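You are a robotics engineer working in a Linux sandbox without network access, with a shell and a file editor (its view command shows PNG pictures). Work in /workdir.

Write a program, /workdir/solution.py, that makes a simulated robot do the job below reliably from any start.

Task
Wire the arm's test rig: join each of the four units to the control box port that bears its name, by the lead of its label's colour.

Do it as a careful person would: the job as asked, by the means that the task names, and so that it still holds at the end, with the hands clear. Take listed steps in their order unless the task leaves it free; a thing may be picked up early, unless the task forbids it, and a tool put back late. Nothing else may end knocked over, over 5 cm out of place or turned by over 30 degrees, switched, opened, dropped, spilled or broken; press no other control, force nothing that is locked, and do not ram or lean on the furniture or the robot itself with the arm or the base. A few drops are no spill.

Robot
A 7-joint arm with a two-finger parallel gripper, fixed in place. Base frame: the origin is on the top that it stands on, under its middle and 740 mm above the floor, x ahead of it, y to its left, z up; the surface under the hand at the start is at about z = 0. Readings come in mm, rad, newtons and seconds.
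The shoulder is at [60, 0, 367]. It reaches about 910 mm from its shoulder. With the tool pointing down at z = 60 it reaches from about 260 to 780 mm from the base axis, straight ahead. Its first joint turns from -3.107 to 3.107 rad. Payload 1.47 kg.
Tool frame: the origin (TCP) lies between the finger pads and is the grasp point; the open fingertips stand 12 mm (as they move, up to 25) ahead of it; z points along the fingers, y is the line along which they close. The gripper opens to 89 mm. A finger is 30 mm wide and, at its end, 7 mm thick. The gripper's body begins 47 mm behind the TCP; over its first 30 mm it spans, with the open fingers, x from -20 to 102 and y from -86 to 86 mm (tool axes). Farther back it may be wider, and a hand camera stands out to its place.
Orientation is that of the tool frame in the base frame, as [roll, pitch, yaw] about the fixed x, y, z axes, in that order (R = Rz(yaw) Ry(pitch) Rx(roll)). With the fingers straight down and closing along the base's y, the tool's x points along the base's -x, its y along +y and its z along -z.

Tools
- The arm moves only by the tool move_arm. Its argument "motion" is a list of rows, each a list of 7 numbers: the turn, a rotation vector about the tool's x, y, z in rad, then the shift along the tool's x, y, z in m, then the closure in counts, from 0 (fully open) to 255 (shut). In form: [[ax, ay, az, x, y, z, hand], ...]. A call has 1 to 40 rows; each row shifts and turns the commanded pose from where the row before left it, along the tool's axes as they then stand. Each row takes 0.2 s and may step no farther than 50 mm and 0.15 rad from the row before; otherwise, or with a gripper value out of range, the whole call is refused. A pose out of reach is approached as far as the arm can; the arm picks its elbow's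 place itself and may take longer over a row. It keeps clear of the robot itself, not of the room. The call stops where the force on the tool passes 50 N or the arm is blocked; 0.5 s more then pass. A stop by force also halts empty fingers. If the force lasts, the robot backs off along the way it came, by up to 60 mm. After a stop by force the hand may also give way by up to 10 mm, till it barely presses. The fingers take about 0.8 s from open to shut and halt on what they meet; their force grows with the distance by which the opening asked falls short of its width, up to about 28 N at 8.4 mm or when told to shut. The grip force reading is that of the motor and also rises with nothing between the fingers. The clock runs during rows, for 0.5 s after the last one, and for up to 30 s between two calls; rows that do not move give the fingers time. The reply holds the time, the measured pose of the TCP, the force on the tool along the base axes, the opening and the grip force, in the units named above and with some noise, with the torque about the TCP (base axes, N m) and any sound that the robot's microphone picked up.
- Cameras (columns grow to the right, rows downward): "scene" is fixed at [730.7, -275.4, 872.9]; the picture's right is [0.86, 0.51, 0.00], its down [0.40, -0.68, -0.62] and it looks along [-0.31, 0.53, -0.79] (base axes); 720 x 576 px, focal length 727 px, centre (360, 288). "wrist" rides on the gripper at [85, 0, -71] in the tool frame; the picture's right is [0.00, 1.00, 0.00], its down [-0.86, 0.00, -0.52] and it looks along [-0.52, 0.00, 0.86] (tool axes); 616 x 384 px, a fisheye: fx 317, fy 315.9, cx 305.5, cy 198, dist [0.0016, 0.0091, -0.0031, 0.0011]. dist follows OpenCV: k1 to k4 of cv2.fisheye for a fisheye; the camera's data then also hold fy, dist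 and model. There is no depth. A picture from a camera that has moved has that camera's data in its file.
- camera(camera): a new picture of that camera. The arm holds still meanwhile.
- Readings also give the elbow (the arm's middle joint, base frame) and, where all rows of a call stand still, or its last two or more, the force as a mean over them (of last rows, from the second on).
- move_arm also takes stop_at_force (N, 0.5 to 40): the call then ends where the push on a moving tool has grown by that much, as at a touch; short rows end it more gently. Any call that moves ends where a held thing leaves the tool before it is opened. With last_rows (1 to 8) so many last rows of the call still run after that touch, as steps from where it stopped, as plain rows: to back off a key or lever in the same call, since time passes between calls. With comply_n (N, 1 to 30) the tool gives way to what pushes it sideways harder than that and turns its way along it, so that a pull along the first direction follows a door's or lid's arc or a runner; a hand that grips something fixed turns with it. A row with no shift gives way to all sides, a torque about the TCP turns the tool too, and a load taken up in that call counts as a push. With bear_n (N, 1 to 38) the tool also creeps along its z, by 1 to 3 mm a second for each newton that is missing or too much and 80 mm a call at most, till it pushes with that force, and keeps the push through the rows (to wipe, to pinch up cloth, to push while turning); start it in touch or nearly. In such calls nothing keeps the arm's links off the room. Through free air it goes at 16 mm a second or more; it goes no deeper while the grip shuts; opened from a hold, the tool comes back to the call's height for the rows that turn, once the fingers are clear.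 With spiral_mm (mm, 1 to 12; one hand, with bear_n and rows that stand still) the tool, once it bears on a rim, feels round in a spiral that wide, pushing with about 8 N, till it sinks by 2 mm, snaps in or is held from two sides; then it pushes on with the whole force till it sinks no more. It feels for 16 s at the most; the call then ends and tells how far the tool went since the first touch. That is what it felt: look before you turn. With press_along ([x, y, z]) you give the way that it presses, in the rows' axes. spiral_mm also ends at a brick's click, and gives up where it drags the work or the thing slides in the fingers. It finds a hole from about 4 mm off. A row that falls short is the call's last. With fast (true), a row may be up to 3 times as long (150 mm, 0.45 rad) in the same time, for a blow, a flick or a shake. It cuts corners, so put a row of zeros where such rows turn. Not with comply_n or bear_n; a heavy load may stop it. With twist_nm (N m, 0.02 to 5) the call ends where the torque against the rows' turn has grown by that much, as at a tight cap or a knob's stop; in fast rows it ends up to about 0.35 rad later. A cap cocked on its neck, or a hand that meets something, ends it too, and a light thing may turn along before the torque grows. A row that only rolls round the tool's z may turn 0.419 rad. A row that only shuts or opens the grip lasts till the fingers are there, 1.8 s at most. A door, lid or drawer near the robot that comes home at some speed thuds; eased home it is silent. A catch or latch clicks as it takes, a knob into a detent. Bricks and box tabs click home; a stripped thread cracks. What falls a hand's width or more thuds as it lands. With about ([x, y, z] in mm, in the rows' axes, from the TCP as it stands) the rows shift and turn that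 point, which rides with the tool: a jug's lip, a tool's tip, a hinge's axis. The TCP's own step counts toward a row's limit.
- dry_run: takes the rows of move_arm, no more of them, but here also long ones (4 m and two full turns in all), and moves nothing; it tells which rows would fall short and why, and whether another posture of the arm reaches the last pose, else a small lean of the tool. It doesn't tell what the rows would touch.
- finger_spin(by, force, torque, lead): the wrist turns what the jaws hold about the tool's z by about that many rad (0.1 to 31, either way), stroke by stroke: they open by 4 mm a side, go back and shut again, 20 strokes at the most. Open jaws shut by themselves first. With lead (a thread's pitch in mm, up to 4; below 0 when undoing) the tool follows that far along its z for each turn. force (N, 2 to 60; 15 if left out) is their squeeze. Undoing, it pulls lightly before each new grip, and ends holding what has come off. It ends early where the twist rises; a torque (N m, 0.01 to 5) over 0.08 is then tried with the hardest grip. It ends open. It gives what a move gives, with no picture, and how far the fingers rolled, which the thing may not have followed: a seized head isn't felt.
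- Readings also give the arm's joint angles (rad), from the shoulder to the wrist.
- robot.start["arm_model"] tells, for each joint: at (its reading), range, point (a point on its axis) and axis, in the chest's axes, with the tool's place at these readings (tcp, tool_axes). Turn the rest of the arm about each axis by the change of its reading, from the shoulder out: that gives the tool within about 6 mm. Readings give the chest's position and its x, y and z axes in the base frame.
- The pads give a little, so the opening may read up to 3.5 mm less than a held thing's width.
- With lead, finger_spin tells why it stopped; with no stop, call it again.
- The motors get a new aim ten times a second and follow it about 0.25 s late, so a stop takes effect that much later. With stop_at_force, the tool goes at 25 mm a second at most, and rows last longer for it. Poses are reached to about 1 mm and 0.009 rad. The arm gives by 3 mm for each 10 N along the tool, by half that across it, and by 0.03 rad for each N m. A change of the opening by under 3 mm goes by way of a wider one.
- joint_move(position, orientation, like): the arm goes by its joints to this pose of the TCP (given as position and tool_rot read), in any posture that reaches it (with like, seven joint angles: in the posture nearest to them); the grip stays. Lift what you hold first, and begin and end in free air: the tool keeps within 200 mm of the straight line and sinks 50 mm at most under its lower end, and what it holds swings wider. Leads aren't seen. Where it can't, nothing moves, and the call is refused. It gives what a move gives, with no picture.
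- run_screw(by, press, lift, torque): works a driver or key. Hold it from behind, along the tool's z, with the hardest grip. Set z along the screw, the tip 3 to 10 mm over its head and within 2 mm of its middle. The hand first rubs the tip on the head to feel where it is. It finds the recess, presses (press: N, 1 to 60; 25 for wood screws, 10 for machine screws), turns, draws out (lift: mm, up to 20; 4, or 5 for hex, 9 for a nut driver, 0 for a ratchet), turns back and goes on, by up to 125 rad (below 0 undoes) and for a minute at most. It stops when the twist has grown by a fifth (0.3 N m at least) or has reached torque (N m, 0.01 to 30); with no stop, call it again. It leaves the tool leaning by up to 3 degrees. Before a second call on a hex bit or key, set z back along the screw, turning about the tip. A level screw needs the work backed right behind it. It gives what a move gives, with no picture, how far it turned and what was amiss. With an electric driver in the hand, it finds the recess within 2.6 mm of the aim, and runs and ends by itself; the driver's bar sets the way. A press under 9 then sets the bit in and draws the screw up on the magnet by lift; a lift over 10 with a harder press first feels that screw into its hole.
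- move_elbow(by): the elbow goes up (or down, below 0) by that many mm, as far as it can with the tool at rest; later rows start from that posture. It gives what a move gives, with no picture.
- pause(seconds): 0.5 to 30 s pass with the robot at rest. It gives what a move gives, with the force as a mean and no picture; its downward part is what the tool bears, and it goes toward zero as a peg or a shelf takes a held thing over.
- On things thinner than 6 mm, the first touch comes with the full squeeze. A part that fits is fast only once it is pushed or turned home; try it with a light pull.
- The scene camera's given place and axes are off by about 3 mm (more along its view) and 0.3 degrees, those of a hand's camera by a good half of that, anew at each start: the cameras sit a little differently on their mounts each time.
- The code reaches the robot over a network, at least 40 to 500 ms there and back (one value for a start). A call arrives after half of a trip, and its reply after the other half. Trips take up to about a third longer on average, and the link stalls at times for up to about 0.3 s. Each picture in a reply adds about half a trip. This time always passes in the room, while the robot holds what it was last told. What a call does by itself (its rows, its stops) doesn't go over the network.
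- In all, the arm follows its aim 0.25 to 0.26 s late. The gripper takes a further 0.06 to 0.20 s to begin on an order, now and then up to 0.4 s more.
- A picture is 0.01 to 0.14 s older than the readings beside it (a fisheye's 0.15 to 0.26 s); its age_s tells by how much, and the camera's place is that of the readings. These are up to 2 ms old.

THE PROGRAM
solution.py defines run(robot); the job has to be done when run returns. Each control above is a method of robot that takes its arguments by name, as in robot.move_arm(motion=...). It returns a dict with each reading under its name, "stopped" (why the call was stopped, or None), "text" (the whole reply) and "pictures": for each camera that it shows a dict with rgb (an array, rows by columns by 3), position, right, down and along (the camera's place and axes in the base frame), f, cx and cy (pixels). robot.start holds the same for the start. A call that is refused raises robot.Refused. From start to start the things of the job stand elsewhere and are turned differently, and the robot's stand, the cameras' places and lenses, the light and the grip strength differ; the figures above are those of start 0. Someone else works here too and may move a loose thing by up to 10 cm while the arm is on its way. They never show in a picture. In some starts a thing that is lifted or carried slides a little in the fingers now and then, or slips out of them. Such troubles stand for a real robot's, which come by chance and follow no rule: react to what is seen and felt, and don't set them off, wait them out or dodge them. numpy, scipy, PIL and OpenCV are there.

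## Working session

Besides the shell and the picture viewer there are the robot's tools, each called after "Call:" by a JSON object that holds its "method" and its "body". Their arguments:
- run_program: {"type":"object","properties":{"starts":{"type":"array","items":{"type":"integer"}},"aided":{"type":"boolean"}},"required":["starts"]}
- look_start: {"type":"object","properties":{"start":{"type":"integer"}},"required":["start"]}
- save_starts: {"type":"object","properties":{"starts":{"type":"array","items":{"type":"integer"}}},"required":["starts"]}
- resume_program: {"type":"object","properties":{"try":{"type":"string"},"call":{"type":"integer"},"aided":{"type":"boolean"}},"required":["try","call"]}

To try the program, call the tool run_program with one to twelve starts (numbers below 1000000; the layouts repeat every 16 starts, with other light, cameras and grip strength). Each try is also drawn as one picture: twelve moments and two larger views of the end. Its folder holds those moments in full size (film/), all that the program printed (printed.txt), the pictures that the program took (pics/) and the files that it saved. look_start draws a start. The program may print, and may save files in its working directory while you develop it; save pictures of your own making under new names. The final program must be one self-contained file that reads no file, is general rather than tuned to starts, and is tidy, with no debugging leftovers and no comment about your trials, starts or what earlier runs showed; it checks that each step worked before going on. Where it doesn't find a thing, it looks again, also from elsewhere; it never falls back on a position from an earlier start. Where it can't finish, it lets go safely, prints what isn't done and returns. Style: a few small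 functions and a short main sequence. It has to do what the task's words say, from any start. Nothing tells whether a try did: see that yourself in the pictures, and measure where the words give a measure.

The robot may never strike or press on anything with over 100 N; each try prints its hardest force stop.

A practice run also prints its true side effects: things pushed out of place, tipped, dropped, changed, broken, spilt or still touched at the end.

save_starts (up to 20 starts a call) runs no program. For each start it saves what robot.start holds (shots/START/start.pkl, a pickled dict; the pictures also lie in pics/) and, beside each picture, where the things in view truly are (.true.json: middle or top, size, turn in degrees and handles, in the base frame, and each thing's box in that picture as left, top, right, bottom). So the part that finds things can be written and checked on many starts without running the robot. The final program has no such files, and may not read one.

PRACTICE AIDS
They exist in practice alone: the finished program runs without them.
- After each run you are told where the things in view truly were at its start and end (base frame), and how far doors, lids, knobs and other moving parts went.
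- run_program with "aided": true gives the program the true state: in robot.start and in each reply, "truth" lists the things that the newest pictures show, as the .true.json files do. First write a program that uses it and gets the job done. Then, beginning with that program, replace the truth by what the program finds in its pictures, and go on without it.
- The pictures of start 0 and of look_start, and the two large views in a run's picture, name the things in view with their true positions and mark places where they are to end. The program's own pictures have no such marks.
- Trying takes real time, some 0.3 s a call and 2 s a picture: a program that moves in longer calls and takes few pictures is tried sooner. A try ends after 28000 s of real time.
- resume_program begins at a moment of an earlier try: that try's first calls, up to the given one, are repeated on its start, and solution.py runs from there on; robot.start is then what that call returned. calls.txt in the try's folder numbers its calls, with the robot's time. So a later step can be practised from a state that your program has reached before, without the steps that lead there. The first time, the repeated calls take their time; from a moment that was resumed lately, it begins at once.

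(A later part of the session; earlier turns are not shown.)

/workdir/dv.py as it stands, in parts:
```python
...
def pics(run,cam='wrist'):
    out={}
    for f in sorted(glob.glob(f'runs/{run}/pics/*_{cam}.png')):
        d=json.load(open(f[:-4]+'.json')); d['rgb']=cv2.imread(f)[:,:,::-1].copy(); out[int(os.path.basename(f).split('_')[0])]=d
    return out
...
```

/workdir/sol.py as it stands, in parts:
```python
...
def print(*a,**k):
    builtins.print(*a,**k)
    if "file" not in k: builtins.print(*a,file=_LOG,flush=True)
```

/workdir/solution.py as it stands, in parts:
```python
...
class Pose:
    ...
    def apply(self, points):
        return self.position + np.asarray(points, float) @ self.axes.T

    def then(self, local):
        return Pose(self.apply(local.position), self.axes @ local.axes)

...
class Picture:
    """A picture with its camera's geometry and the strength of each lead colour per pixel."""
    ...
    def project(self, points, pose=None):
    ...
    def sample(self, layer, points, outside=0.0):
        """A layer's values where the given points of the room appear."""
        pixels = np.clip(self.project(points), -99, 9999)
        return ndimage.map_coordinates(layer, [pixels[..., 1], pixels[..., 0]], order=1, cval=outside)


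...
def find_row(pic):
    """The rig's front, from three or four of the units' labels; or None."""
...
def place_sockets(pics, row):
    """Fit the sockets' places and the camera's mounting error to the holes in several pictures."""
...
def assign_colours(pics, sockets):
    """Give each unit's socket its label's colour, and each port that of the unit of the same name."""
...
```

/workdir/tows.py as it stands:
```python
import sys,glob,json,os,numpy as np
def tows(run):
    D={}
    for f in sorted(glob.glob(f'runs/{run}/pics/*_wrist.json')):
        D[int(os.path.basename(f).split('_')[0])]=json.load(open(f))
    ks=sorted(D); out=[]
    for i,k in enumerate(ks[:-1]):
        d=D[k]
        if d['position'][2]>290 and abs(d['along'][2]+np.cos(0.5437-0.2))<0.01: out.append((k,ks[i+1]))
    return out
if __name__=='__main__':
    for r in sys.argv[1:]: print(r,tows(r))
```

```bash
cd /workdir && sed -n 1,520p solution.py
```

```text
"""Wire the test rig: plug each coloured lead into its unit and into the port of the same name.

The hand's camera measures the sockets and reads their labels. Then each plug is looked at closely,
gripped by its sides and pushed home till it snaps; one that lies under another lead or out of
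reach is first drawn into the open by its cable. Lengths are in mm and angles in rad.
"""
from contextlib import suppress
from dataclasses import dataclass

import cv2
import numpy as np
from scipy import ndimage
from scipy.optimize import least_squares, linear_sum_assignment
from scipy.spatial.transform import Rotation

AHEAD, UP = np.array([1.0, 0.0, 0.0]), np.array([0.0, 0.0, 1.0])

# Each colour's offset from the table's colour, in r, g, b shares.
COLOURS = {"red": (0.27, -0.135, -0.135), "blue": (-0.18, -0.085, 0.265),
           "yellow": (0.125, 0.06, -0.185), "green": (-0.115, 0.17, -0.055)}

# The rig: heights of sockets and labels on its front.
SOCKET_Z, LABEL_Z = 45.0, 64.0

# A plug's body (length, width, height), the boot behind it and the longest metal tip.
BODY = np.array([28.0, 16.0, 15.0])
BOOT, TIP = 10.0, 14.0
CABLE_SPAN = 315.0      # how far a lead may be drawn out and still be slack
SEATED = 3.6            # the gap that shows between a plug that is home and the front, at most

VIEWPOINTS = ((0, 0), (0, 70), (120, 0), (-120, 0))     # over the table: to the left, farther back
FINGER_ROW = 238        # the open fingers show below this row of the hand's picture
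OPENING = 25.0          # of the fingers round a plug or a cable

# How well an outline has to fit: where a plug is expected, anywhere else, and straight in a socket.
FAINT, SURE, STRAIGHT = 0.35, 0.45, 0.62


class Failed(Exception):
    """A step that could not be done."""


@dataclass
class Pose:
    position: np.ndarray
    axes: np.ndarray

    def shifted(self, by):
        return Pose(self.position + by, self.axes)

    def at_least(self, z):
        return self.shifted(UP * max(0.0, z - self.position[2]))

    def apply(self, points):
        return self.position + np.asarray(points, float) @ self.axes.T

    def then(self, local):
        return Pose(self.apply(local.position), self.axes @ local.axes)

    def inverse(self):
        return Pose(-self.position @ self.axes, self.axes.T)


def flat_pose(position, heading):
    """A level pose; its axes: ahead, left, up."""
    return Pose(np.array(position, float), Rotation.from_euler("z", heading).as_matrix())


def heading_of(vector):
    return float(np.arctan2(vector[1], vector[0]))


def wrap(angle):
    return (angle + np.pi) % (2 * np.pi) - np.pi


def grid(*axes):
    return np.stack(np.meshgrid(*axes, indexing="ij"), -1)


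# ---------------------------------------------------------------- pictures

class Picture:
    """A picture with its camera's geometry and the strength of each lead colour per pixel."""

    def __init__(self, data):
        self.rgb = np.asarray(data["rgb"], np.float32)
        self.grey = self.rgb.mean(2)
        self.given = Pose(np.array(data["position"], float),
                          np.column_stack([data["right"], data["down"], data["along"]]))
        self.pose = self.given
        self.focal = np.array([data["f"], data.get("fy", data["f"])])
        self.centre = np.array([data["cx"], data["cy"]])
        self.dist = data["dist"] if data.get("model") == "fisheye" else None
        self.colour = self._colours()

    def _colours(self):
        table = np.median(self.rgb[self.grey >= np.median(self.grey)], axis=0)
        light = cv2.GaussianBlur(self.rgb, (0, 0), 0.6) / table.astype(np.float32) + 0.03
        shares = light / light.sum(2, keepdims=True)
        around = ndimage.median_filter(shares[4::8, 4::8], (19, 19, 1))
        offset = shares - cv2.resize(around, shares.shape[1::-1])
        hues = np.array(list(COLOURS.values()), np.float32)
        size = np.linalg.norm(hues, axis=1)
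        along = offset @ (hues.T / size)
        pure = along > 0.85 * np.linalg.norm(offset, axis=2, keepdims=True)
        strength = np.minimum(along / size, 1) * pure
        return {name: np.ascontiguousarray(strength[..., i]) for i, name in enumerate(COLOURS)}

    def others(self, colour):
        return np.max([layer for name, layer in self.colour.items() if name != colour], axis=0)

    def _bend(self, angle):
        return 1 + sum(k * angle ** (2 * i + 2) for i, k in enumerate(self.dist))

    def project(self, points, pose=None):
        local = (pose or self.pose).inverse().apply(points)
        side, depth = local[..., :2], local[..., 2:]
        if self.dist is None:
            return self.centre + self.focal * side / np.maximum(depth, 1e-3)
        radius = np.linalg.norm(side, axis=-1, keepdims=True) + 1e-9
        angle = np.minimum(np.arctan2(radius, depth), 1.5)
        return self.centre + self.focal * side / radius * angle * self._bend(angle)

    def at_height(self, pixel, z):
        """Where a pixel's ray meets the level z."""
        side = (np.asarray(pixel, float) - self.centre) / self.focal
        if self.dist is not None:
            radius = np.linalg.norm(side) + 1e-9
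            side = side / radius * np.tan(radius / self._bend(radius))
        ray = self.pose.axes @ np.append(side, 1.0)
        return self.pose.position + ray * (z - self.pose.position[2]) / min(ray[2], -1e-3)

    def sample(self, layer, points, outside=0.0):
        """A layer's values where the given points of the room appear."""
        pixels = np.clip(self.project(points), -99, 9999)
        return ndimage.map_coordinates(layer, [pixels[..., 1], pixels[..., 0]], order=1, cval=outside)


# ---------------------------------------------------------------- finding the rig

@dataclass(eq=False)
class Socket:
    pose: Pose              # at the hole's mouth; axes: inward, left, up
    flat: bool              # takes a flat plug, which has to be level
    colour: str = None      # of the lead that belongs in it
    filled: bool = False
    tries: int = 0          # how often a plug was to be brought to it


def row_through(points, seen_from):
    """The pose of the upright front through the points: on the table under their middle, facing in."""
    flat = np.array(points)[:, :2]
    middle = (flat.min(0) + flat.max(0)) / 2
    normal = np.linalg.svd(flat - flat.mean(0))[2][1]
    middle += normal * ((flat.mean(0) - middle) @ normal)
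    return flat_pose([*middle, 0], heading_of(normal * np.sign((middle - seen_from[:2]) @ normal)))


def label_score(pic, name, place, heading):
    """How much a place looks like a unit's front: coloured label, light plate, dark foot."""
    def patch(layer, lefts, heights):
        front = flat_pose([*place[:2], 0], heading)
        return pic.sample(layer, front.apply(grid([0], lefts, heights)), np.nan)

    plate = patch(pic.grey, [-21, -16, -11, 11, 16, 21], [33, 39, 45, 51])
    foot = patch(pic.grey, [-22, -11, 0, 11, 22], [8, 14, 21])
    label = patch(pic.colour[name], np.linspace(-17, 17, 9), [60, 62, 64, 66, 68])
    light, dark = np.percentile(plate, 15), np.percentile(foot, 80)
    return np.nan_to_num((light - dark) / (light + dark + 1) * min(1.0, label.mean() / 0.35))


def find_row(pic):
    """The rig's front, from three or four of the units' labels; or None."""
    labels = []
    for name, strength in pic.colour.items():
        mask = cv2.morphologyEx(np.uint8(strength > 0.3), cv2.MORPH_CLOSE, np.ones((5, 5), np.uint8))
        _, _, stats, centres = cv2.connectedComponentsWithStats(mask)
        places = [pic.at_height(c, LABEL_Z) for c, s in zip(centres[1:], stats[1:]) if 25 < s[4] < 3000]
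        tries = [(label_score(pic, name, p, heading_of(p - pic.pose.position) + turn), tuple(p))
                 for p in places if np.linalg.norm(p) < 1200 for turn in np.arange(-1.2, 1.3, 0.15)]
        score, place = max(tries, default=(0, None))
        if score > 0.3:
            labels.append(place)
    if len(labels) < 3:
        return None
    row = row_through(labels, pic.pose.position)
    return row if np.abs(row.inverse().apply(labels)[:, 0]).max() < 20 else None


def find_holes(pic, row):
    """Dark holes in the light plates: their places along the row, their pixels and areas."""
    local = grid([0], np.arange(-400, 400, 1 / 3), np.arange(27, 63, 1 / 3))[0]
    front = pic.sample(pic.grey, row.apply(local))
    depth = 1 - front / (ndimage.grey_closing(front, (54, 1)) + 1)
    blobs, count = ndimage.label(depth > 0.35)
    holes = []
    for blob in range(1, count + 1):
        points = local[blobs == blob]
        centre, area = points.mean(0), len(points) / 9
        sight = row.inverse().apply(pic.pose.position) - centre
        if not (8 < area < 190 and abs(centre[2] - SOCKET_Z) < 10 and abs(sight[1]) < 1.25 * abs(sight[0])):
            continue
        rim = [(0, y, z) for y in (-11, -5, 0, 5, 11) for z in (-13, -8, 0, 8) if z or abs(y) > 5]
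        light = pic.sample(pic.grey, row.apply(centre + rim)).min()
        if light > 1.4 * pic.sample(pic.grey, row.apply([centre, centre - 30 * UP]), np.inf).max():
            holes.append((centre[1], pic.project(row.apply(centre)), area))
    return holes


def place_sockets(pics, row):
    """Fit the sockets' places and the camera's mounting error to the holes in several pictures."""
    seen = sorted(((*hole, pic) for pic in pics for hole in find_holes(pic, row)), key=lambda h: h[0])
    groups = np.split(np.arange(len(seen)), np.flatnonzero(np.diff([h[0] for h in seen]) > 15) + 1)
    groups = [[seen[i] for i in group] for group in groups if len(group) > 1]
    if len(groups) != 2 * len(COLOURS):
        raise Failed(f"{len(groups)} sockets were found")

    def unpack(x):
        places = np.column_stack([x[6:].reshape(-1, 2), np.full(len(groups), SOCKET_Z)])
        return Pose(x[:3], Rotation.from_rotvec(x[3:6] / 500).as_matrix()), places

    def misfit(x):
        error, places = unpack(x)
        pixels = [pic.project(place, pic.given.then(error)) - pixel
                  for place, group in zip(places, groups) for _, pixel, _, pic in group]
        return np.concatenate([np.ravel(pixels) / 0.25, x[:6] / 1.7])

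    guess = [row.apply([0, group[0][0], 0])[:2] for group in groups]
    fit = least_squares(misfit, np.append(np.zeros(6), guess), loss="soft_l1")
    error, places = unpack(fit.x)
    row = row_through(places, pics[0].pose.position)
    sockets = [Socket(Pose(place, row.axes), np.median([h[2] for h in group]) > 80)
               for place, group in zip(places, groups)]
    return row, sockets, error


def read_label(pics, socket):
    """The lettering above a socket, normalised, and the strength of each colour behind it."""
    points = socket.pose.apply(grid([0], np.arange(-18.5, 18.6, 0.5), np.arange(14, 24.1, 0.5))[0])
    pic = max(pics, key=lambda p: np.ptp(p.project(points)[..., 0]) * (p.project(points)[..., 1].max() < FINGER_ROW))
    text = pic.sample(pic.grey, points).astype(float)
    text = ndimage.gaussian_filter(text, 1) - ndimage.gaussian_filter(text, 8)
    tints = [np.percentile(pic.sample(layer, points), 70) for layer in pic.colour.values()]
    return text / np.linalg.norm(text), tints


def assign_colours(pics, sockets):
    """Give each unit's socket its label's colour, and each port that of the unit of the same name."""
    texts, tints = zip(*(read_label(pics, socket) for socket in sockets))
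    units, colours = linear_sum_assignment(tints, maximize=True)
    ports = [i for i in range(len(sockets)) if i not in units]
    likeness = np.array([[max(abs(np.sum(texts[u] * np.roll(texts[p], k, 0))) for k in range(-3, 4))
                          * (sockets[u].flat == sockets[p].flat) for p in ports] for u in units])
    for u, p in zip(*linear_sum_assignment(likeness, maximize=True)):
        if likeness[u, p] < 0.5 or tints[units[u]][colours[u]] < 0.25:
            raise Failed("the labels could not be read")
        sockets[units[u]].colour = sockets[ports[p]].colour = list(COLOURS)[colours[u]]


# ---------------------------------------------------------------- finding plugs and cables

@dataclass(eq=False)
class Plug:
    colour: str
    pose: Pose              # at the body's middle; axes: toward the tip, left, up
    score: float = 0.0      # how well its outline fitted

    @property
    def heading(self):
        return heading_of(self.pose.axes[:, 0])

    def turned(self):
        return Plug(self.colour, flat_pose(self.pose.position, self.heading + np.pi))


def cone(*rings):
    """Points on rings, given as (place along a plug, radius)."""
    turn = np.linspace(0, 2 * np.pi, 12, endpoint=False)
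    return np.array([(x, r * np.cos(t), r * np.sin(t)) for x, r in rings for t in turn])


PLUG_PARTS = (grid(*np.outer(BODY / 2, [-1, 1])).reshape(-1, 3),
              cone((-BODY[0] / 2, 3.7), (-BODY[0] / 2 - BOOT, 2.8)),
              cone((-BODY[0] / 2 - BOOT, 2.0), (-BODY[0] / 2 - BOOT - 6, 2.0)))


def match_outline(pic, colour, poses, reach=0.0):
    """How well a plug's outline in each pose fits the colour (up to 1), and at what shift in pixels."""
    place = np.mean([pose.position for pose in poses], axis=0)
    centre = pic.project(place)
    zoom = 3 * np.linalg.norm(place - pic.pose.position) / pic.focal[0]
    half, spare = 110, int(3 * reach)

    def patch(layer):
        warp = np.column_stack([zoom * np.eye(2), half + spare - zoom * centre])
        return cv2.warpAffine(layer, warp, (2 * (half + spare) + 1,) * 2)

    own = patch(pic.colour[colour])
    level = max(0.25, 0.5 * np.percentile(own, 99))
    evidence = np.clip((own - level) / (0.4 * level), -1, 1).astype(np.float32)
    hidden = (patch(cv2.dilate(pic.others(colour), np.ones((3, 3)))) > 0.3) & (evidence < 0)
    evidence[hidden] = 0
    results = []
    for pose in poses:
        shape = np.zeros((2 * half + 1,) * 2, np.uint8)
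        for part in PLUG_PARTS:
            corners = (pic.project(pose.apply(part)) - centre) * zoom + half
            cv2.fillConvexPoly(shape, cv2.convexHull(np.int32(np.round(corners * 16))), 1, shift=4)
        template = np.float32(shape) * 2 - cv2.dilate(shape, cv2.getStructuringElement(cv2.MORPH_ELLIPSE, (19, 19)))
        scores = cv2.matchTemplate(evidence, template, cv2.TM_CCORR)
        scores += cv2.matchTemplate(np.float32(hidden), np.abs(template), cv2.TM_CCORR) / 2
        _, score, _, spot = cv2.minMaxLoc(scores)
        results.append((score / np.abs(template).sum(), (np.array(spot) - spare) / zoom))
    return results


def fit_plug(pic, colour, place):
    """The plug of a colour that best fits what lies near a place on the table."""
    def improve(plug, span, count, reach):
        place, headings = plug.pose.position, plug.heading + np.linspace(-span, span, count + 1)
        results = match_outline(pic, colour, [flat_pose(place, h) for h in headings], reach)
        best = np.argmax([score for score, _ in results])
        place = pic.at_height(pic.project(place) + results[best][1], BODY[2] / 2)
        return Plug(colour, flat_pose(place, headings[best]), results[best][0])

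    rough = improve(Plug(colour, flat_pose(place, 0)), np.pi, 36, 14)
    both = [improve(improve(plug, 0.2, 16, 8), 0.04, 8, 2) for plug in (rough, rough.turned())]
    plug = max(both, key=lambda plug: plug.score + 0.04 * len(trace_cable(pic, plug, 4)))
    return plug


def table_map(row):
    """Points 2 mm apart on the table before the rig, at a plug's height."""
    return row.apply(grid(np.arange(-460, 0, 2), np.arange(-460, 460, 2), [BODY[2] / 2])[:, :, 0])


def find_plugs(pic, row, colour, count=1, near=None, least=SURE):
    """So many loose plugs of a colour, as far as a picture shows them; with near, within 30 mm of it."""
    points = table_map(row)
    solid = ndimage.gaussian_filter(pic.sample(pic.colour[colour], points), 2.5)
    peaks = (solid == ndimage.maximum_filter(solid, 11)) & (solid > 0.25)
    if near is not None:
        peaks &= np.linalg.norm(points - near, axis=-1) < 30
    plugs = []
    for place in points[peaks][np.argsort(-solid[peaks])][:6]:
        plug = len(plugs) < count and fit_plug(pic, colour, place)
        if plug and plug.score > least and row.inverse().apply(plug.pose.position)[0] < -7 \
                and all(np.linalg.norm(plug.pose.position - p.pose.position) > 14 for p in plugs):
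            plugs.append(plug)
    return plugs


def trace_cable(pic, plug, most=28):
    """Level poses every 8 mm along a plug's cable, each facing the plug."""
    place, heading = plug.pose.apply([-BODY[0] / 2 - BOOT, 0, -3]), plug.heading
    turns = np.linspace(-0.6, 0.6, 25)
    others, poses = pic.others(plug.colour), []
    while len(poses) < most:
        probes = [flat_pose(place, heading + t).apply(np.outer(np.arange(4, 45, 2), [-1, 0, 0])) for t in turns]
        own = pic.sample(pic.colour[plug.colour], probes)
        seen = own[:, :9].mean(1)
        if seen.max() < 0.12 and pic.sample(others, probes)[:, :9].max() > 0.3:
            seen = own[:, 9:].mean(1)       # it passes under another lead
        if seen.max() < 0.12:
            break
        heading += turns[np.argmax(seen - 0.1 * np.abs(turns))]
        place = flat_pose(place, heading).apply([-8, 0, 0])
        poses.append(flat_pose(place, heading))
    return poses


def is_covered(pics, colour, pose, width):
    """Whether another lead is where fingers that come down round a pose would shut it in."""
    local = grid(np.arange(-21, 16, 2), np.arange(-width, width + 1, 2), np.arange(8, 45, 3)).reshape(-1, 3)
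    points = pose.apply(local) - UP * pose.position[2]
    taken = np.min([pic.sample(pic.others(colour), points) for pic in pics], axis=0) > 0.35
    return taken.sum() > 10


def lies_on_lead(pic, plug):
    """Whether a plug or its cable lies on top of another lead, which then shows only on both sides of it."""
    poses = [plug.pose.then(flat_pose([x, 0, 0], 0)) for x in range(-24, 9, 8)] + trace_cable(pic, plug, 10)
    points = np.concatenate([pose.apply(grid(np.arange(8), np.arange(-12, 13), [0])[:, :, 0]) for pose in poses])
    across = pic.sample(pic.others(plug.colour), points).max(0)
    return across[12] < 0.3 < min(across[:10].max(), across[15:].max())


def lies_low(pics, colour, pose):
    """Whether all pictures show a cable along a pose on the table, so that nothing holds it up there."""
    points = pose.apply(grid([-12, -4, 4], np.arange(-4, 5), [0])[:, :, 0])
    return all(pic.sample(pic.colour[colour], points).max(1).min() > 0.15 for pic in pics)


def seen_hold(pic, colour, hold, way):
    """The hold on a gripped plug, allowing for a slide one way along the pads; None if the plug is far off."""
    pose = pic.tool.then(hold.inverse())
    (score, shift), = match_outline(pic, colour, [pose], 16)
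    slide = shift[1] / (pic.project(pose.apply(way)) - pic.project(pose.position))[1]
    slide *= abs(shift[1]) > 5      # less is within the error of the grasp
    return hold.shifted(-slide * way) if score > FAINT and abs(slide) < 8 else None


def seating(pic, socket):
    """How far a plug in a socket stands out from being home, and how well its outline fits there."""
    gaps = np.arange(-3, TIP, 0.5)
    poses = [socket.pose.then(flat_pose([-BODY[0] / 2 - gap, 0, 0], 0)) for gap in gaps]
    scores = [score for score, _ in match_outline(pic, socket.colour, poses)]
    return gaps[np.argmax(scores)], max(scores)


# ---------------------------------------------------------------- the arm

SHOULDER = np.array([60.0, 0.0])
RING = (203.0, 717.0)                           # the wrist's least and greatest distance from it
MOUNT = Pose(np.array([85.0, 0.0, -71.0]),      # the hand's camera in the tool's frame
             np.array([[0.0, -0.8557, -0.5174], [1.0, 0.0, 0.0], [0.0, -0.5174, 0.8557]]))


def hand_axes(heading, lean):
    """Fingers down and leaning ahead, the camera behind them."""
    return Rotation.from_euler("yz", [np.pi - lean, heading]).as_matrix()


def wrist_of(pose):
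    """The wrist's place as seen from above the shoulder."""
    return pose.apply([0, 0, -247])[:2] - SHOULDER


def strain(pose):
    """How far the wrist is outside the ring in which the arm moves freely."""
    radius = np.linalg.norm(wrist_of(pose))
    return abs(radius - np.clip(radius, *RING))


def eased(pose):
    """A pose to look from, shifted in or out till it is well within reach."""
    radius = np.linalg.norm(wrist_of(pose))
    return pose.shifted(np.append(wrist_of(pose), 0) * (np.clip(radius, RING[0] + 20, RING[1]) / radius - 1))


def twist(pose):
    """How far the hand is turned left from facing outward, which is about where the last joint ends."""
    return (heading_of(-pose.axes[:, 0]) - heading_of(wrist_of(pose)) + 1) % (2 * np.pi) - 1


def between(start, path, step):
    """Poses along straight lines through the path, at most a step apart, turning the way the wrist can."""
    poses = [start]
    for goal in path:
        last = poses[-1]
        shift = goal.position - last.position
        yaw = twist(goal) - twist(last) + wrap(heading_of(wrist_of(goal)) - heading_of(wrist_of(last)))
        tilt = Rotation.from_matrix(last.axes.T @ flat_pose(UP, -yaw).axes @ goal.axes).as_rotvec()
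        count = int(max(np.linalg.norm(shift), 340 * (abs(yaw) + np.linalg.norm(tilt))) / step) + 1
        poses += [Pose(last.position + shift * k,
                       flat_pose(UP, yaw * k).axes @ last.axes @ Rotation.from_rotvec(tilt * k).as_matrix())
                  for k in np.arange(1, count + 1) / count]
    return poses


class Arm:
    """The robot's controls in terms of poses in the base frame."""

    def __init__(self, robot):
        self.robot = robot
        self.closure = 0
        self.offset = np.zeros(3)       # from the tool's readings to the places that its camera gives
        self._read(robot.start)
        self.mount_error = Pose(np.zeros(3), np.eye(3))

    def _read(self, reply):
        self.reply = reply
        self.pose = Pose(self.offset + reply["position"], Rotation.from_euler("xyz", reply["tool_rot"]).as_matrix())
        self.width = reply["grip_width"]
        return reply

    def _rows(self, path, step):
        poses = between(self.pose, path, step)
        steps = [a.inverse().then(b) for a, b in zip(poses, poses[1:])]
        return [[*Rotation.from_matrix(s.axes).as_rotvec().tolist(), *(s.position / 1000).tolist(), self.closure]
                for s in steps]

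    def move(self, *path, step=40.0, rest=0, **options):
        """Go through the poses and stand still for some rows; tells whether the tool got there."""
        rows = self._rows(path, step) + [[0.0] * 6 + [self.closure]] * rest
        for first in range(0, len(rows), 40):
            if self._read(self.robot.move_arm(motion=rows[first:first + 40], **options))["stopped"]:
                return False
        return not path or np.linalg.norm(path[-1].position - self.pose.position) < 10

    def settle(self, goal, within=0.6):
        """Nudge the tool on to a pose that friction has left it a little short of."""
        for _ in range(5):
            miss = goal.position - self.pose.position
            if np.linalg.norm(miss) < within:
                break
            self.move(goal.shifted(-0.3 * miss), rest=1)

    def reaches(self, *path):
        rows = next(rows for step in (60, 90, 130, 200) if len(rows := self._rows(path, step)) <= 40)
        reply = self.robot.dry_run(motion=rows)
        return "would fall short" not in reply

    def unfold(self, goal):
        """Go to a pose in the plain elbow-up posture."""
        azimuth = heading_of(wrist_of(goal))
        roll = wrap(azimuth - heading_of(goal.axes[:, 0]))
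        self._read(self.robot.joint_move(
            position=goal.position.tolist(), orientation=Rotation.from_matrix(goal.axes).as_euler("xyz").tolist(),
            like=[azimuth, 0.0, 0.0, 2.3, 0.0, 0.8, roll]))

    def grip(self, width):
        self.closure = int(np.clip(round(253.5 - 2.83 * width), 0, 255)) if width else 255
        self.move(rest=1)

    def look(self):
        """A picture from the hand's camera, placed by its calibration."""
        reply = self.robot.pause(seconds=0.5)
        pic = Picture(self.robot.camera(camera="wrist")["pictures"]["wrist"])
```

```bash
cd /workdir && sed -n 520,1010p solution.py
```

```text
        pic = Picture(self.robot.camera(camera="wrist")["pictures"]["wrist"])
        pic.tool = pic.given.then(MOUNT.inverse())
        self.offset = pic.tool.position - reply["position"]
        self._read(reply)
        pic.pose = pic.given.then(self.mount_error)
        return pic

    def viewing(self, target, heading, lean, distance):
        """The tool's pose that has a target in the middle of the camera's picture."""
        axes = hand_axes(heading, lean)
        return eased(Pose(target - axes @ MOUNT.apply([0, 0, distance]), axes))


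# ---------------------------------------------------------------- room for the hand

def box_points(low, high):
    return grid(*(np.linspace(a, b, int((b - a) / 14) + 2) for a, b in zip(low, high))).reshape(-1, 3)


# The nearly shut hand in the tool's frame: fingers, knuckles, body, block, camera, wrist.
HAND = np.vstack([box_points(*box) for box in (
    ((-15, -26, -25), (15, 26, 23)), ((-8, -56, -55), (8, 56, -37)), ((-25, -50, -90), (25, 50, -47)),
    ((-33, -50, -150), (33, 50, -90)), ((-57, -20, -125), (-30, 20, -84)), ((78, -13, -100), (110, 13, -67)),
    ((-42, -42, -290), (42, 42, -150)))])
STAND = (np.array([-140.0, -130.0, 70.0]), np.array([140.0, 215.0, 103.0]))
SEATED_PLUG = np.array([(-42.0, -8.0, SOCKET_Z - 8), (0.0, 8.0, SOCKET_Z + 8)])


class Bench:
    """The rig with its sockets, and what the hand has to keep clear of."""

    def __init__(self, row, sockets):
        self.row, self.sockets = row, sockets
        self.inward, self.heading = row.axes[:, 0], heading_of(row.axes[:, 0])
        lefts = [self.left_of(socket) for socket in sockets]
        end = max(lefts)
        tall = [((9, left - 25, 0), (62, left + 25, 160)) for left in lefts[:2] + lefts[-2:]]
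        bounds = [((140, -2e3, 0), (2e3, 2e3, 2e3)), ((-2e3, end + 175, 0), (2e3, 2e3, 2e3)),
                  ((-2e3, -2e3, 0), (2e3, -end - 175, 2e3))]
        self.blocks = np.array([((0, -end - 31, 0), (85, end + 31, 89))] + tall + bounds)
        self.pinched = []       # places where the fingers have gone for a cable

    def unwired(self):
        return sorted({socket.colour for socket in self.sockets if not socket.filled})

    def left_of(self, thing):
        return self.row.inverse().apply(thing.pose.position)[1]

    def clearance(self, pose):
        points = pose.apply(HAND)
        local = self.row.inverse().apply(points)
        plugs = [SEATED_PLUG + (0, self.left_of(socket), 0) for socket in self.sockets if socket.filled]
        boxes = [(points, *STAND)] + [(local, low, high) for low, high in (*self.blocks, *plugs)]
        return min(np.linalg.norm(p - np.clip(p, low, high), axis=1).min() for p, low, high in boxes)

    def is_clear(self, start, *path, margin=4.0):
        margin = min(margin, self.clearance(start) - 1)
        return all(self.clearance(pose) > margin for pose in between(start, path, 15.0)[1:])

    def route(self, start, goal, height, margin=4.0):
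        """A clear way from start to goal: up, across and down, if need be higher or round by the front."""
        for rise, back in ((0, 0), (0, 40), (25, 40), (50, 40), (50, 90), (120, 40)):
            out = [pose.at_least(height + rise) for pose in (start, goal)]
            wide = [pose.shifted(-back * self.inward) for pose in out] if back else []
            path = [out[0], *wide, out[1], goal]
            if self.is_clear(start, *path, margin=margin):
                return path
        return None


# ---------------------------------------------------------------- surveying the rig

def overview(row, left=0.0, back=0.0):
    """The tool's pose for a view of the table before the rig."""
    return Pose(row.apply([-280 - back, left, 255]), hand_axes(heading_of(row.axes[:, 0]), 0.26))


def leads_middle(pic):
    """The middle of the leads that a picture shows on the table; or None."""
    points = grid(np.arange(-900, 900, 3), np.arange(-900, 900, 3), [3]).reshape(-1, 3)
    leads = [points[pic.sample(layer, points) > 0.5] for layer in pic.colour.values()]
    middles = [np.median(lead, axis=0) for lead in leads if len(lead) > 50]
    return np.median(middles, axis=0) if len(middles) > 2 else None


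def search_row(arm):
    """Find the rig's front in the scene camera's picture, else by turning the hand round over the leads."""
    scene = Picture(arm.robot.start["pictures"]["scene"])
    row, middle = find_row(scene), leads_middle(scene)
    for turn in np.arange(1.3, 7, 1.05):
        if row is None and middle is None:
            scene = Picture(arm.robot.camera(camera="scene")["pictures"]["scene"])
            row, middle = find_row(scene), leads_middle(scene)
        elif row is None:
            with suppress(arm.robot.Refused):
                arm.unfold(Pose(middle + 250 * UP, hand_axes(heading_of(middle) + turn, 0.2)))
            row = find_row(arm.look())
    if row is None:
        raise Failed("the rig was not found")
    return row


def survey(arm):
    """Measure the rig's front and its sockets, and calibrate the hand's camera on them."""
    row = search_row(arm)
    arm.unfold(overview(row))
    pics = []
    for distance in (200, 230, 185):
        arm.move(arm.viewing(row.apply([0, 0, LABEL_Z]), heading_of(row.axes[:, 0]), 0.38, distance + 170), rest=2)
        row = find_row(arm.look()) or row
        for left, turn, lean in ((200, 0, 0.44), (180, 0.45, 0.35), (0, 0, 0.5), (-180, -0.45, 0.35), (-200, 0, 0.44)):
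            target = row.apply([0, left, SOCKET_Z + 8])
            arm.move(arm.viewing(target, heading_of(row.axes[:, 0]) + turn, lean, distance), rest=3)
            pics.append(arm.look())
        try:
            row, sockets, arm.mount_error = place_sockets(pics, row)
            for pic in pics:
                pic.pose = pic.given.then(arm.mount_error)
            assign_colours(pics, sockets)
            return row, sockets
        except Failed as failure:
            reason = failure
    raise reason


# ---------------------------------------------------------------- plugging in

def hold_with(lean, camera_ahead):
    """The tool's pose in a lying plug's frame: fingertips just on the table, leaning toward the tip."""
    position = np.array([-4 - 27 * np.sin(lean), 0, 24.5 * np.cos(lean) + 15 * abs(np.sin(lean)) - BODY[2] / 2])
    return Pose(position, hand_axes(np.pi, -lean) if camera_ahead else hand_axes(0, lean))


# The lean keeps the hand's body off the motors.
HOLDS = [hold_with(lean, camera_ahead) for camera_ahead in (False, True) for lean in (0.28, 0.4, 0.12, 0.54)]


def tool_at(socket, hold, gap, left=0.0, up=0.0):
    """The tool's pose that has a held plug a gap short of home, rolled a little if that eases the reach."""
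    place = np.array([-BODY[0] / 2 - gap, left, up])
    rolls = [Rotation.from_euler("x", roll).as_matrix() for roll in sorted(np.linspace(-0.07, 0.07, 29), key=abs)]
    return min((socket.pose.then(Pose(place, roll)).then(hold) for roll in rolls), key=strain)


def travel(arm, bench, goal, height=110.0, margin=4.0, **options):
    path = bench.route(arm.pose, goal, height, margin)
    if path is None:
        raise Failed("the hand's way is blocked")
    if not arm.move(*path, rest=2, **options):
        raise Failed(arm.reply["stopped"] or "the hand fell short")


def can_grasp(arm, bench, grasp, *onward):
    """Whether the hand has room and reach to come down to a pose, and reach to go on from there."""
    path = strain(grasp) < 5 and all(0.12 < twist(pose) < 4.8 for pose in (grasp, *onward)) \
        and bench.clearance(grasp) > 4 and bench.route(arm.pose, grasp, 160)
    return bool(path) and arm.reaches(*path, *onward)


def serves(arm, bench, hold, plug, socket):
    """Whether a hold suits both the plug as it lies and its socket."""
    grasp = plug.pose.then(hold)
    carry = bench.clearance(tool_at(socket, hold, 0)) > 0 and bench.route(grasp, tool_at(socket, hold, TIP + 8), 92, 0)
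    return bool(carry) and can_grasp(arm, bench, grasp, *carry, tool_at(socket, hold, -8))


def hover(arm, grasp):
    """Bring the fingertips gently to a plug's height over the table; tells whether nothing was in the way."""
    free = arm.move(grasp.shifted(BODY[2] * UP), step=5.0, rest=1, stop_at_force=3.5)
    if free:
        arm.settle(grasp.shifted(BODY[2] * UP), 0.8)
    return free


def press_flat(arm, grasp):
    """If a plug's cable holds its tail up, take that lightly and press the plug flat on the table."""
    if hover(arm, grasp):
        arm.grip(BODY[1] - 3)
        if arm.width > BODY[1] - 1.5:
            arm.move(grasp.shifted(-4 * UP), step=2.0, stop_at_force=15)
        else:
            arm.grip(OPENING)


def pinch(arm, grasp, least, most):
    """Come down to the table round a thing and shut the fingers; tells whether its width is as expected."""
    if hover(arm, grasp):
        arm.move(grasp.shifted(-3 * UP), step=3.0, stop_at_force=3.5)
    if arm.pose.position[2] < grasp.position[2] + 4:
        arm.grip(0)
    if least < arm.width < most:
        return True
    let_go(arm)
    return False


def let_go(arm):
    arm.grip(OPENING)
    arm.move(arm.pose.shifted(45 * UP))


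def pick_up(arm, bench, plug, hold):
    """Look closely at a plug and take it; gives the hold as it came out, or None if the plug is not free."""
    pics = []
    for height in (125, 50):
        travel(arm, bench, eased(plug.pose.then(hold).shifted(height * UP)))
        pics.append(arm.look())
        found = find_plugs(pics[-1], bench.row, plug.colour, near=plug.pose.position)
        if not found or abs(wrap(found[0].heading - plug.heading)) > 0.5:
            return None
        plug.pose = found[0].pose
    grasp = plug.pose.then(hold)
    if is_covered(pics, plug.colour, plug.pose, 8) or not bench.is_clear(arm.pose, grasp, margin=2):
        return None
    press_flat(arm, grasp)
    if not pinch(arm, grasp, BODY[1] - 2, BODY[1] + 1.5):
        return None
    hold = Pose(plug.pose.inverse().apply(arm.pose.position) * [1, 0, 1], hold.axes)
    return seen_hold(arm.look(), plug.colour, hold, AHEAD) or hold


def push_home(arm, socket, hold, left=0.0, up=0.0):
    """Push the held plug into a socket, harder once it has entered; tells whether it snapped in."""
    for force in (17, 27):
        arm.move(tool_at(socket, hold, -force, left, up), step=2.0, stop_at_force=force)
        gap = (tool_at(socket, hold, 0).position - arm.pose.position) @ socket.pose.axes[:, 0]
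        if "snap" in arm.reply.get("heard", ""):
            return True
        if gap > 8:
            return False
    return gap < 2


def insert(arm, bench, socket, gripped):
    """Carry the gripped plug to its socket and push it home; tells whether it went in."""
    travel(arm, bench, tool_at(socket, gripped, TIP + 8), 92, 0, step=20.0, stop_at_force=12)
    for left, up in ((0, 0.5), (0, 2.2), (0, -1.5), (1.8, 0.5), (-1.8, 0.5)):
        hold = seen_hold(arm.look(), socket.colour, gripped, UP) if arm.width > 10 else None
        if hold is None:
            return False
        arm.move(tool_at(socket, hold, TIP + 4, left, up), rest=1)
        arm.settle(tool_at(socket, hold, TIP + 4, left, up))
        if push_home(arm, socket, hold, left, up):
            return True
        arm.move(tool_at(socket, hold, TIP + 8), step=10.0, rest=2)
    return False


def release_at(arm, bench, socket):
    """Let go of a plug in its socket, draw back till the camera sees it and note whether it sits home."""
    arm.grip(OPENING - 2)
    back = max(30, 25 + bench.row.inverse().then(arm.pose).then(MOUNT).position[0])
    arm.move(arm.pose.shifted(30 * UP - 4 * bench.inward), arm.pose.shifted(50 * UP - back * bench.inward), rest=2)
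    gap, score = seating(arm.look(), socket)
    socket.filled = score > SURE and gap < SEATED
    arm.grip(OPENING)


def plug_in(arm, bench, view, plug, socket):
    """Bring a plug into a socket; tells whether the plug lay free to be taken."""
    hold = next((hold for hold in HOLDS if serves(arm, bench, hold, plug, socket)), None)
    hold = hold and pick_up(arm, bench, plug, hold)
    if not hold:
        return False
    try:
        if not insert(arm, bench, socket, hold):
            raise Failed(f"the {plug.colour} plug did not go in")
    except Failed:
        if arm.width > 10:
            put_down(arm, bench, view, plug.colour, hold)
        raise
    release_at(arm, bench, socket)
    if not socket.filled:
        inspect(arm, bench, 0.3)
    if not socket.filled:
        raise Failed(f"the {plug.colour} plug did not stay home")
    return True


def reseat(arm, bench, socket, gap):
    """Take hold of a plug that stands out of its socket and push it home."""
    hold = HOLDS[0]
    travel(arm, bench, tool_at(socket, hold, gap).shifted(25 * UP), margin=0)
    arm.settle(tool_at(socket, hold, gap).shifted(25 * UP))
    if arm.move(tool_at(socket, hold, gap), step=3.0, stop_at_force=4):
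        arm.grip(0)
        if abs(arm.width - BODY[1]) < 2:
            push_home(arm, socket, hold)
    release_at(arm, bench, socket)


# ---------------------------------------------------------------- moving a plug into the open

def room_map(pic, bench, colour):
    """A function that gives the least distance of some places from the other leads."""
    points = table_map(bench.row)
    distance = 2 * ndimage.distance_transform_edt(pic.sample(pic.others(colour), points) < 0.3)

    def room(places):
        index = (bench.row.inverse().apply(places).reshape(-1, 3)[:, :2] + 460) / 2
        return ndimage.map_coordinates(distance, index.T, order=0).min()
    return room


def resting_merit(bench, room, pose):
    """How good a level pose is for a plug to lie in: free of leads, in easy reach, facing the rig."""
    inward, left, _ = bench.row.inverse().apply(pose.position)
    if not (-330 < inward < -60 and -280 < left < 210):
        return -np.inf
    turn = abs(wrap(heading_of(pose.axes[:, 0]) - bench.heading))
    radius = np.linalg.norm(pose.position[:2] - SHOULDER)
    return min(room(pose.apply([-3, 0, 0])), 40) - 8 * max(0.0, turn - 0.8) \
        - 0.3 * max(0.0, inward + 120) - 0.7 * abs(radius - np.clip(radius, 260, 670))


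def within_slack(bench, colour, pose, used=0.0):
    """Whether a lead stays slack from the socket that it is in to the back of fingers at a pose."""
    return all(np.linalg.norm(pose.apply([-35, 0, 0]) - s.pose.apply([-40, 0, 0])) < CABLE_SPAN - used
               for s in bench.sockets if s.filled and s.colour == colour)


def cable_grip(bench, pics, room, colour, pose):
    """Where to pinch a cable at a pose on it, a little aside if a finger needs the room, and how good that is."""
    def footing(grip):
        return min(room(grip.apply(grid([-19, -9, 1, 11], [-16, 16], [0]))), 10)

    grip = max((pose.then(flat_pose([0, aside, 0], 0)) for aside in (0, -6, 6)), key=footing)
    doubts = is_covered(pics, colour, grip, 12) + (not lies_low(pics, colour, pose)) \
        + sum(np.linalg.norm(place - grip.position) < 12 for place in bench.pinched)
    return grip, min(room(grip.position), 20) + 2.5 * footing(grip) - 22 * doubts - strain(grip)


def tow_plans(bench, pics, plug):
    """Ways to draw a plug into the open by its cable, best first: where to hold it and where to end."""
    room = room_map(pics[-1], bench, plug.colour)
    cable = max((trace_cable(pics[-1], end) for end in (plug, plug.turned())), key=len)
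    plans = []
    for i, pose in list(enumerate(cable))[::2]:
        start, worth = cable_grip(bench, pics, room, plug.colour, pose)
        link = plug.pose.position - start.position
        length = np.linalg.norm(link)
        worth += np.random.uniform(0, 6) - 0.06 * abs(length - 65)
        for swing, distance in grid(np.arange(-1.6, 1.7, 0.2), np.arange(50, 200, 25)).reshape(-1, 2):
            end = flat_pose(start.position, heading_of(link) - swing).apply([-distance, 0, 0])
            lag = 2 * np.arctan(np.tan(swing / 2) * np.exp(-distance / length))
            end = flat_pose(end, heading_of(link) - swing + lag)
            merit = resting_merit(bench, room, end.then(flat_pose([length, 0, 0], 0)))
            if merit > -np.inf and within_slack(bench, plug.colour, end, 8 * i) and not strain(end) \
                    and bench.row.inverse().apply(end.position)[0] > -400:
                passage = min(room(np.linspace(start.position, end.position, 50)), 15)
                plans.append((worth + merit + 4 * passage - 0.05 * distance, start, end))
    return [plan[1:] for plan in sorted(plans, key=lambda plan: -plan[0])]


def tow(arm, bench, view, plug):
    """Draw a plug that is covered, hemmed in or out of reach into the open by its cable."""
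    inward, left, _ = bench.row.inverse().apply(plug.pose.position)
    target = bench.row.apply([min(inward + 10, -60), np.clip(left, -200, 130), 0])
    travel(arm, bench, arm.viewing(target, bench.heading, -0.2, 330))
    pic, refused = arm.look(), []
    lift = UP * (60 if lies_on_lead(pic, plug) else 8)      # dragged over a lead, the plug would hook it
    for start, end in tow_plans(bench, [view, pic], plug)[:600]:
        for hold in hold_with(0.1, False), hold_with(-0.1, True):
            grasp, drop = (pose.at_least(BODY[2] / 2).then(hold) for pose in (start, end))
            path = [grasp.shifted(lift), drop.shifted(lift), drop.shifted(2 * UP)]
            if refused.count(id(start)) > 2 or abs(twist(drop) - twist(grasp)) > 2 \
                    or min(twist(grasp), twist(drop)) < 0.3 or not bench.is_clear(grasp, *path):
                continue
            if not can_grasp(arm, bench, grasp, *path):
                refused.append(id(start))
                continue
            bench.pinched.append(start.position)
            travel(arm, bench, grasp.shifted(50 * UP))
            if not pinch(arm, grasp, 0.5, 9) or not arm.move(*path, step=10.0, stop_at_force=7):
                raise Failed(f"the {plug.colour} cable could not be drawn")
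            let_go(arm)
            return
    raise Failed(f"no way was found to draw the {plug.colour} plug into the open")


def put_down(arm, bench, view, colour, hold):
    """Lay the held plug on a free part of the table."""
    room, here = room_map(view, bench, colour), arm.pose.position
    spots = [flat_pose(place, bench.heading) for place in table_map(bench.row)[::6, ::6].reshape(-1, 3)
             if np.linalg.norm(place - here) < 200]
    spot = max(spots, key=lambda s: (within_slack(bench, colour, s),
                                     resting_merit(bench, room, s) - 0.06 * np.linalg.norm(s.position - here)))
    travel(arm, bench, spot.then(hold).shifted(22 * UP), 90, step=20.0, stop_at_force=12)
    arm.move(spot.then(hold).shifted(UP), step=4.0, stop_at_force=3.5)
    let_go(arm)


# ---------------------------------------------------------------- the job

def inspect(arm, bench, lean):
    """Look at all sockets, two at a time, note which are filled and push home what is out or askew."""
    for pair in zip(bench.sockets[::2], bench.sockets[1::2]):
        middle = (pair[0].pose.position + pair[1].pose.position) / 2 - BODY[0] / 2 * bench.inward
        travel(arm, bench, arm.viewing(middle, bench.heading, lean, 200))
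        pic = arm.look()
        for socket in pair:
            gap, score = seating(pic, socket)
            socket.filled = score > STRAIGHT and gap < SEATED
            if score > FAINT and not socket.filled:
                reseat(arm, bench, socket, gap)


def pair_up(bench, view, colour):
    """A lead's loose plugs with their sockets, left with left; the shorter way first, unless it is crowded."""
    sockets = sorted((s for s in bench.sockets if s.colour == colour and not s.filled), key=bench.left_of)
    least = SURE - 0.06 * min((s.tries for s in sockets), default=0)
    plugs = find_plugs(view, bench.row, colour, len(sockets), least=least)
    if len(plugs) < 2:
        return [(plug, min(sockets, key=lambda s: abs(bench.left_of(s) - bench.left_of(plug)))) for plug in plugs]
    facing = bench.inward / 2 + sum(plug.pose.axes[:, 0] for plug in plugs)
    plugs.sort(key=lambda plug: np.cross(facing, plug.pose.position)[2])
    ways = np.subtract.outer(list(map(bench.left_of, plugs)), list(map(bench.left_of, sockets)))
    crowded = (ways[1, 0] < 50, ways[0, 1] > -50)       # it would end next to the other plug, or beyond it
    return [(plugs[i], sockets[i]) for i in sorted((0, 1), key=lambda i: (crowded[i], abs(ways[i, i])))]


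def rise(arm, bench, viewpoint=(0, 0)):
    """Go up to a view of the table, and undo any drift of the arm's posture."""
    goal = overview(bench.row, *viewpoint)
    if not arm.move(*bench.route(arm.pose, goal, 110) or [arm.pose.at_least(goal.position[2])]):
        middle = arm.pose.at_least(110).shifted(-bench.left_of(arm) * bench.row.axes[:, 1])
        if bench.is_clear(arm.pose, middle, goal):      # an arm that is folded up can still go along the rig
            arm.move(middle, goal)
    if arm.pose.position[2] < 150:
        raise Failed("the hand could not be raised")
    arm.unfold(goal)


def next_job(bench, view):
    """The next plug and its socket: lead by lead, wide loops first, and last what keeps failing."""
    def rank(colour):
        sockets = [socket for socket in bench.sockets if socket.colour == colour]
        return sum(socket.tries for socket in sockets) // 6, -np.ptp([bench.left_of(s) for s in sockets]) // 20

    for colour in sorted(COLOURS, key=rank):
        jobs = pair_up(bench, view, colour)
        if jobs:
            return min(jobs, key=lambda job: job[1].tries // 3)
    return None


def next_step(arm, bench, viewpoint):
    """Look over the table and plug in the next plug, or draw it into the open if it is not free."""
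    rise(arm, bench, viewpoint)
    view = arm.look()
    job = next_job(bench, view)
    if job is None:
        inspect(arm, bench, 0.3)
        for socket in bench.sockets:
            socket.tries += not socket.filled
        raise Failed("no loose plug was found")
    plug, socket = job
    socket.tries += 1
    if socket.tries % 4 == 0 or not plug_in(arm, bench, view, plug, socket):
        tow(arm, bench, view, plug)


def wire(arm, bench):
    """Plug in until an inspection finds every socket filled; after a setback, look from elsewhere."""
    setbacks = 0
    for step in range(1, 61):
        try:
            if step % 6 == 0 or not bench.unwired():
                inspect(arm, bench, 0.4)
                if not bench.unwired():
                    return
            next_step(arm, bench, VIEWPOINTS[setbacks % len(VIEWPOINTS)])
        except (Failed, arm.robot.Refused) as failure:
            print(f"Setback: {failure}.")
            let_go(arm)
            setbacks += 1


def run(robot):
    arm, unwired = Arm(robot), list(COLOURS)
    try:
        bench = Bench(*survey(arm))
        arm.grip(OPENING)
        wire(arm, bench)
        unwired = bench.unwired()
        rise(arm, bench)
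    except (Failed, robot.Refused) as failure:
        print(f"Stopped: {failure}.")
    print(f"Not done: these leads are not fully plugged in: {', '.join(unwired)}." if unwired
          else "All four leads are plugged in.")
```

```bash
cd /workdir && cat dv.py | head -40; cat towv.py; cat mont.py; ls runs/043_start910009/pics | head -8; cat runs/043_start910009/pics/$(ls runs/043_start910009/pics | grep json | sed -n 20p)
```

```text
import glob,json,cv2,numpy as np,os
from mont import mont
def pics(run,cam='wrist'):
    out={}
    for f in sorted(glob.glob(f'runs/{run}/pics/*_{cam}.png')):
        d=json.load(open(f[:-4]+'.json')); d['rgb']=cv2.imread(f)[:,:,::-1].copy(); out[int(os.path.basename(f).split('_')[0])]=d
    return out
def show(run,idx,cols=3,s=1,gain=None,out='v/a.png'):
    P=pics(run); ims=[]
    for i in idx:
        im=P[i]['rgb']; im=np.clip(im*(gain or 150/np.percentile(im,80)),0,255).astype(np.uint8); cv2.putText(im,str(i),(5,20),0,.7,(255,255,255),2); ims.append(im)
    mont(ims,cols,out,s)
if __name__=='__main__':
    import sys
    show(sys.argv[1],list(map(int,sys.argv[4:])),int(sys.argv[2]),float(sys.argv[3]))
import sys,cv2,numpy as np,json,glob,os
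from tows import tows
from mont import mont
ims=[]
def g(run,i):
    im=cv2.imread(glob.glob(f'runs/{run}/pics/{i:03d}_wrist.png')[0])[:,:,::-1]
    return np.clip(im*(150/np.percentile(im,80)),0,255).astype(np.uint8)
for run in sys.argv[1:]:
    for a,b in tows(run):
        x=np.ascontiguousarray(g(run,a)[0:270,140:480])
        cv2.putText(x,f"{run[9:]}:{a}",(5,260),0,.6,(255,255,255),2)
        ims.append(x)
mont(ims,4,'v/a.png',1)
import sys,pickle,cv2,numpy as np
def mont(ims,cols,out,s=1):
    ims=[cv2.resize(i,None,fx=s,fy=s,interpolation=cv2.INTER_CUBIC) if s!=1 else i for i in ims]
    h=max(i.shape[0] for i in ims); w=max(i.shape[1] for i in ims)
    rows=-(-len(ims)//cols); M=np.zeros((rows*h,cols*w,3),np.uint8)
    for k,i in enumerate(ims):
        if i.ndim==2: i=np.dstack([i]*3)
        M[k//cols*h:k//cols*h+i.shape[0],k%cols*w:k%cols*w+i.shape[1]]=i
    cv2.imwrite(out,M[:,:,::-1])
def L(p): return pickle.load(open(p,'rb'))
if __name__=='__main__':
    d,cols,s=sys.argv[1],int(sys.argv[2]),float(sys.argv[3])
    mont([L(f'{d}/{n}.pkl')['rgb'] for n in sys.argv[4:]],cols,'v/a.png',s)
000_scene.json
000_scene.png
000_wrist.json
000_wrist.png
003_wrist.json
003_wrist.png
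008_wrist.json
008_wrist.png
{"position": [185.8, -428.3, 109.6], "right": [-0.001, 1.0, -0.0032], "down": [0.6779, 0.003, 0.7351], "along": [0.7351, -0.0014, -0.6779], "f": 317.0, "cx": 305.5, "cy": 198.0, "fy": 315.9, "dist": [0.0016, 0.0091, -0.0031, 0.0011], "model": "fisheye", "age_s": 0.191}
```

```bash
cd /workdir && cat > fills.py <<'EOF'
import sys, numpy as np
import solution as S
from dv import pics
from multiprocessing import Pool
def one(run):
    P=pics(run); ks=sorted(P)
    row=None; 
    for n,k in enumerate(ks[1:],1):
        pic=S.Picture(P[k]); r=S.find_row(pic)
        if r is None: continue
        try:
            sv=[S.Picture(P[j]) for j in ks[n+1:n+6]]
            row,socks,err=S.place_sockets(sv,r)
            for p in sv: p.pose=p.given.then(err)
            S.assign_colours(sv,socks); break
        except S.Failed: row=None
    out=[]
    for k in ks[n+6:]:
        if P[k]['position'][2]<270: continue
        pic=S.Picture(P[k]); pic.pose=pic.given.then(err)
        st=''
        for s in socks:
            place=s.pose.apply([[-x,0,4] for x in (8,12,16,20,24)])
            px=pic.project(place[2])
            if not(0<px[0]<616 and 0<px[1]<384): st+='?'; continue
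            st+= s.colour[0].upper() if pic.sample(pic.colour[s.colour],place).min()>0.3 else '.'
        out.append(f'{k}:{st}')
    return run+'  '+' '.join(out)
if __name__=='__main__':
    with Pool(4) as p:
        for l in p.map(one,sys.argv[1:]): print(l)
EOF
python3 fills.py $(ls runs | grep -E '^04[34]_')
```

```text
043_start910008  29:........ 74:....R... 112:....R..R 150:...GR..R 184:G..GR..R 195:G..G...R 223:G..GR..R 265:G..GR..R 298:G..GR.BR 309:...GRBBR 324:G..GR.BR 358:G..GR.BR 361:..YGRBB? 377:G..GR.BR
043_start910009  30:........ 53:........ 99:....R... 137:....R..R 172:...GR..R 210:G..GR..R 256:G..GR..R 260:G..GR..R 273:G..G...R 313:G..G..BR 324:...G.BBR 338:G..G..BR 372:GY.G..BR 383:G....BBR 395:GY.G..BR 453:GY.G..BR 464:GYY..BBR 480:GY.G..BR
043_start910010  29:........ 77:.......R 101:.......R 108:.......R 149:....R..R 185:...GR..R 240:G..GR..R 280:G..GR..R 290:G..GR..R 305:G..GR..R 344:G..GR.BR 387:G..GR.BR
043_start910011  31:........ 72:....R... 112:....R..R 147:...GR..R 182:G..GR..R 193:G..G.... 222:G..GR..R 258:G..GR..R 293:G..GR.BR 311:...GRBB? 327:G..GR.BR 337:...GRBB? 354:G..GR.BR 389:G..GR.BR
043_start910012  29:........ 70:....R... 108:....R..R 148:...GR..R 182:G..GR..R 193:G..GR..R 221:G..GR..R 232:G..GR..R 246:G..GR..R 279:G..GR..R 310:G..GR.BR 321:...GRBBR 336:G..GR.BR 367:G.YGR.BR
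043_start910013  34:........ 71:....R... 115:....R..R 152:G...R..R 164:G...R..R 181:G...R..R 232:G..GR..R 270:G..GR..R 305:G..GR.BR 316:...GRBB? 330:G..GR.BR 371:G..GR.BR
043_start910014  28:........ 69:....R... 109:....R..R 149:...GR..R 184:G..GR..R 237:G..GR..R 241:G..GR..R 257:G..GR..R 293:G..GR.BR 332:G..GR.BR
043_start910015  30:........ 68:....R... 106:....R..R 146:...GR..R 186:G..GR..R 238:G..GR..R 274:G..GR.BR 311:G..GR.BR
044_start910000  29:........ 68:....R... 109:....R..R 150:...GR..R 188:G..GR..R 241:G..GR..R 281:G..GR.BR 291:...GRBBR 308:G..GR.BR 347:G..GR.BR
044_start910001  30:........ 71:....R... 109:....R..R 152:...GR..R 188:G..GR..R 199:G..G...R 227:G..GR..R 258:G..GR..R 292:G..GR.BR 327:G..GR.BR
044_start910002  35:........ 81:....R... 128:....R..R 164:...GR..R 203:G..GR..R 214:G..GR..R 242:G..GR..R 282:G..GR..R 285:G..G...R 299:G..GR..R 336:G..GR.BR 347:...GRBBR 362:G..GR.BR 394:G..GR.BR 397:..YGRBB? 423:G..GR.BR
044_start910003  29:........ 72:....R... 109:....R..R 143:...GR..R 181:G..GR..R 229:G..GR..R 240:G..GR..R 255:G..GR..R 288:G..GR.BR 299:...GRBBR 313:G..GR.BR 348:G..GR.BR
044_start910004  30:........ 67:....R... 105:....R..R 145:G...R..R 157:G...R..R 170:G...R..R 218:G..GR..R 255:G..GR..R 288:G..GR.BR 299:...GRBB? 313:G..GR.BR 345:G..GR.BR
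044_start910005  30:........ 69:....R... 107:....R..R 145:...GR..R 184:G..GR..R 195:G..GR..R 224:G..GR..R 258:G..GR..R 294:G..GR.BR 327:G..GR.BR
044_start910006  29:........ 75:....R... 118:....R..R 154:...GR..R 194:G..GR..R 242:G..GR..R 246:G..GR..R 262:G..GR..R 294:G..GR.BR 325:G..GR.BR
044_start910007  29:........ 67:....R... 105:....R..R 165:...GR..R 206:G..GR..R 227:G..GR..R 256:G..GR..R 294:G..GR.BR 305:G..G...R 320:G..GR.BR 359:G..GR.BR 370:...GRBBR 384:G..GR.BR 418:G..GR.BR
```

```bash
cd /workdir && python3 dv.py 043_start910009 3 0.8 210 256 260 273 313 338 372 395 453 464 480
```

```text
(no output)
```

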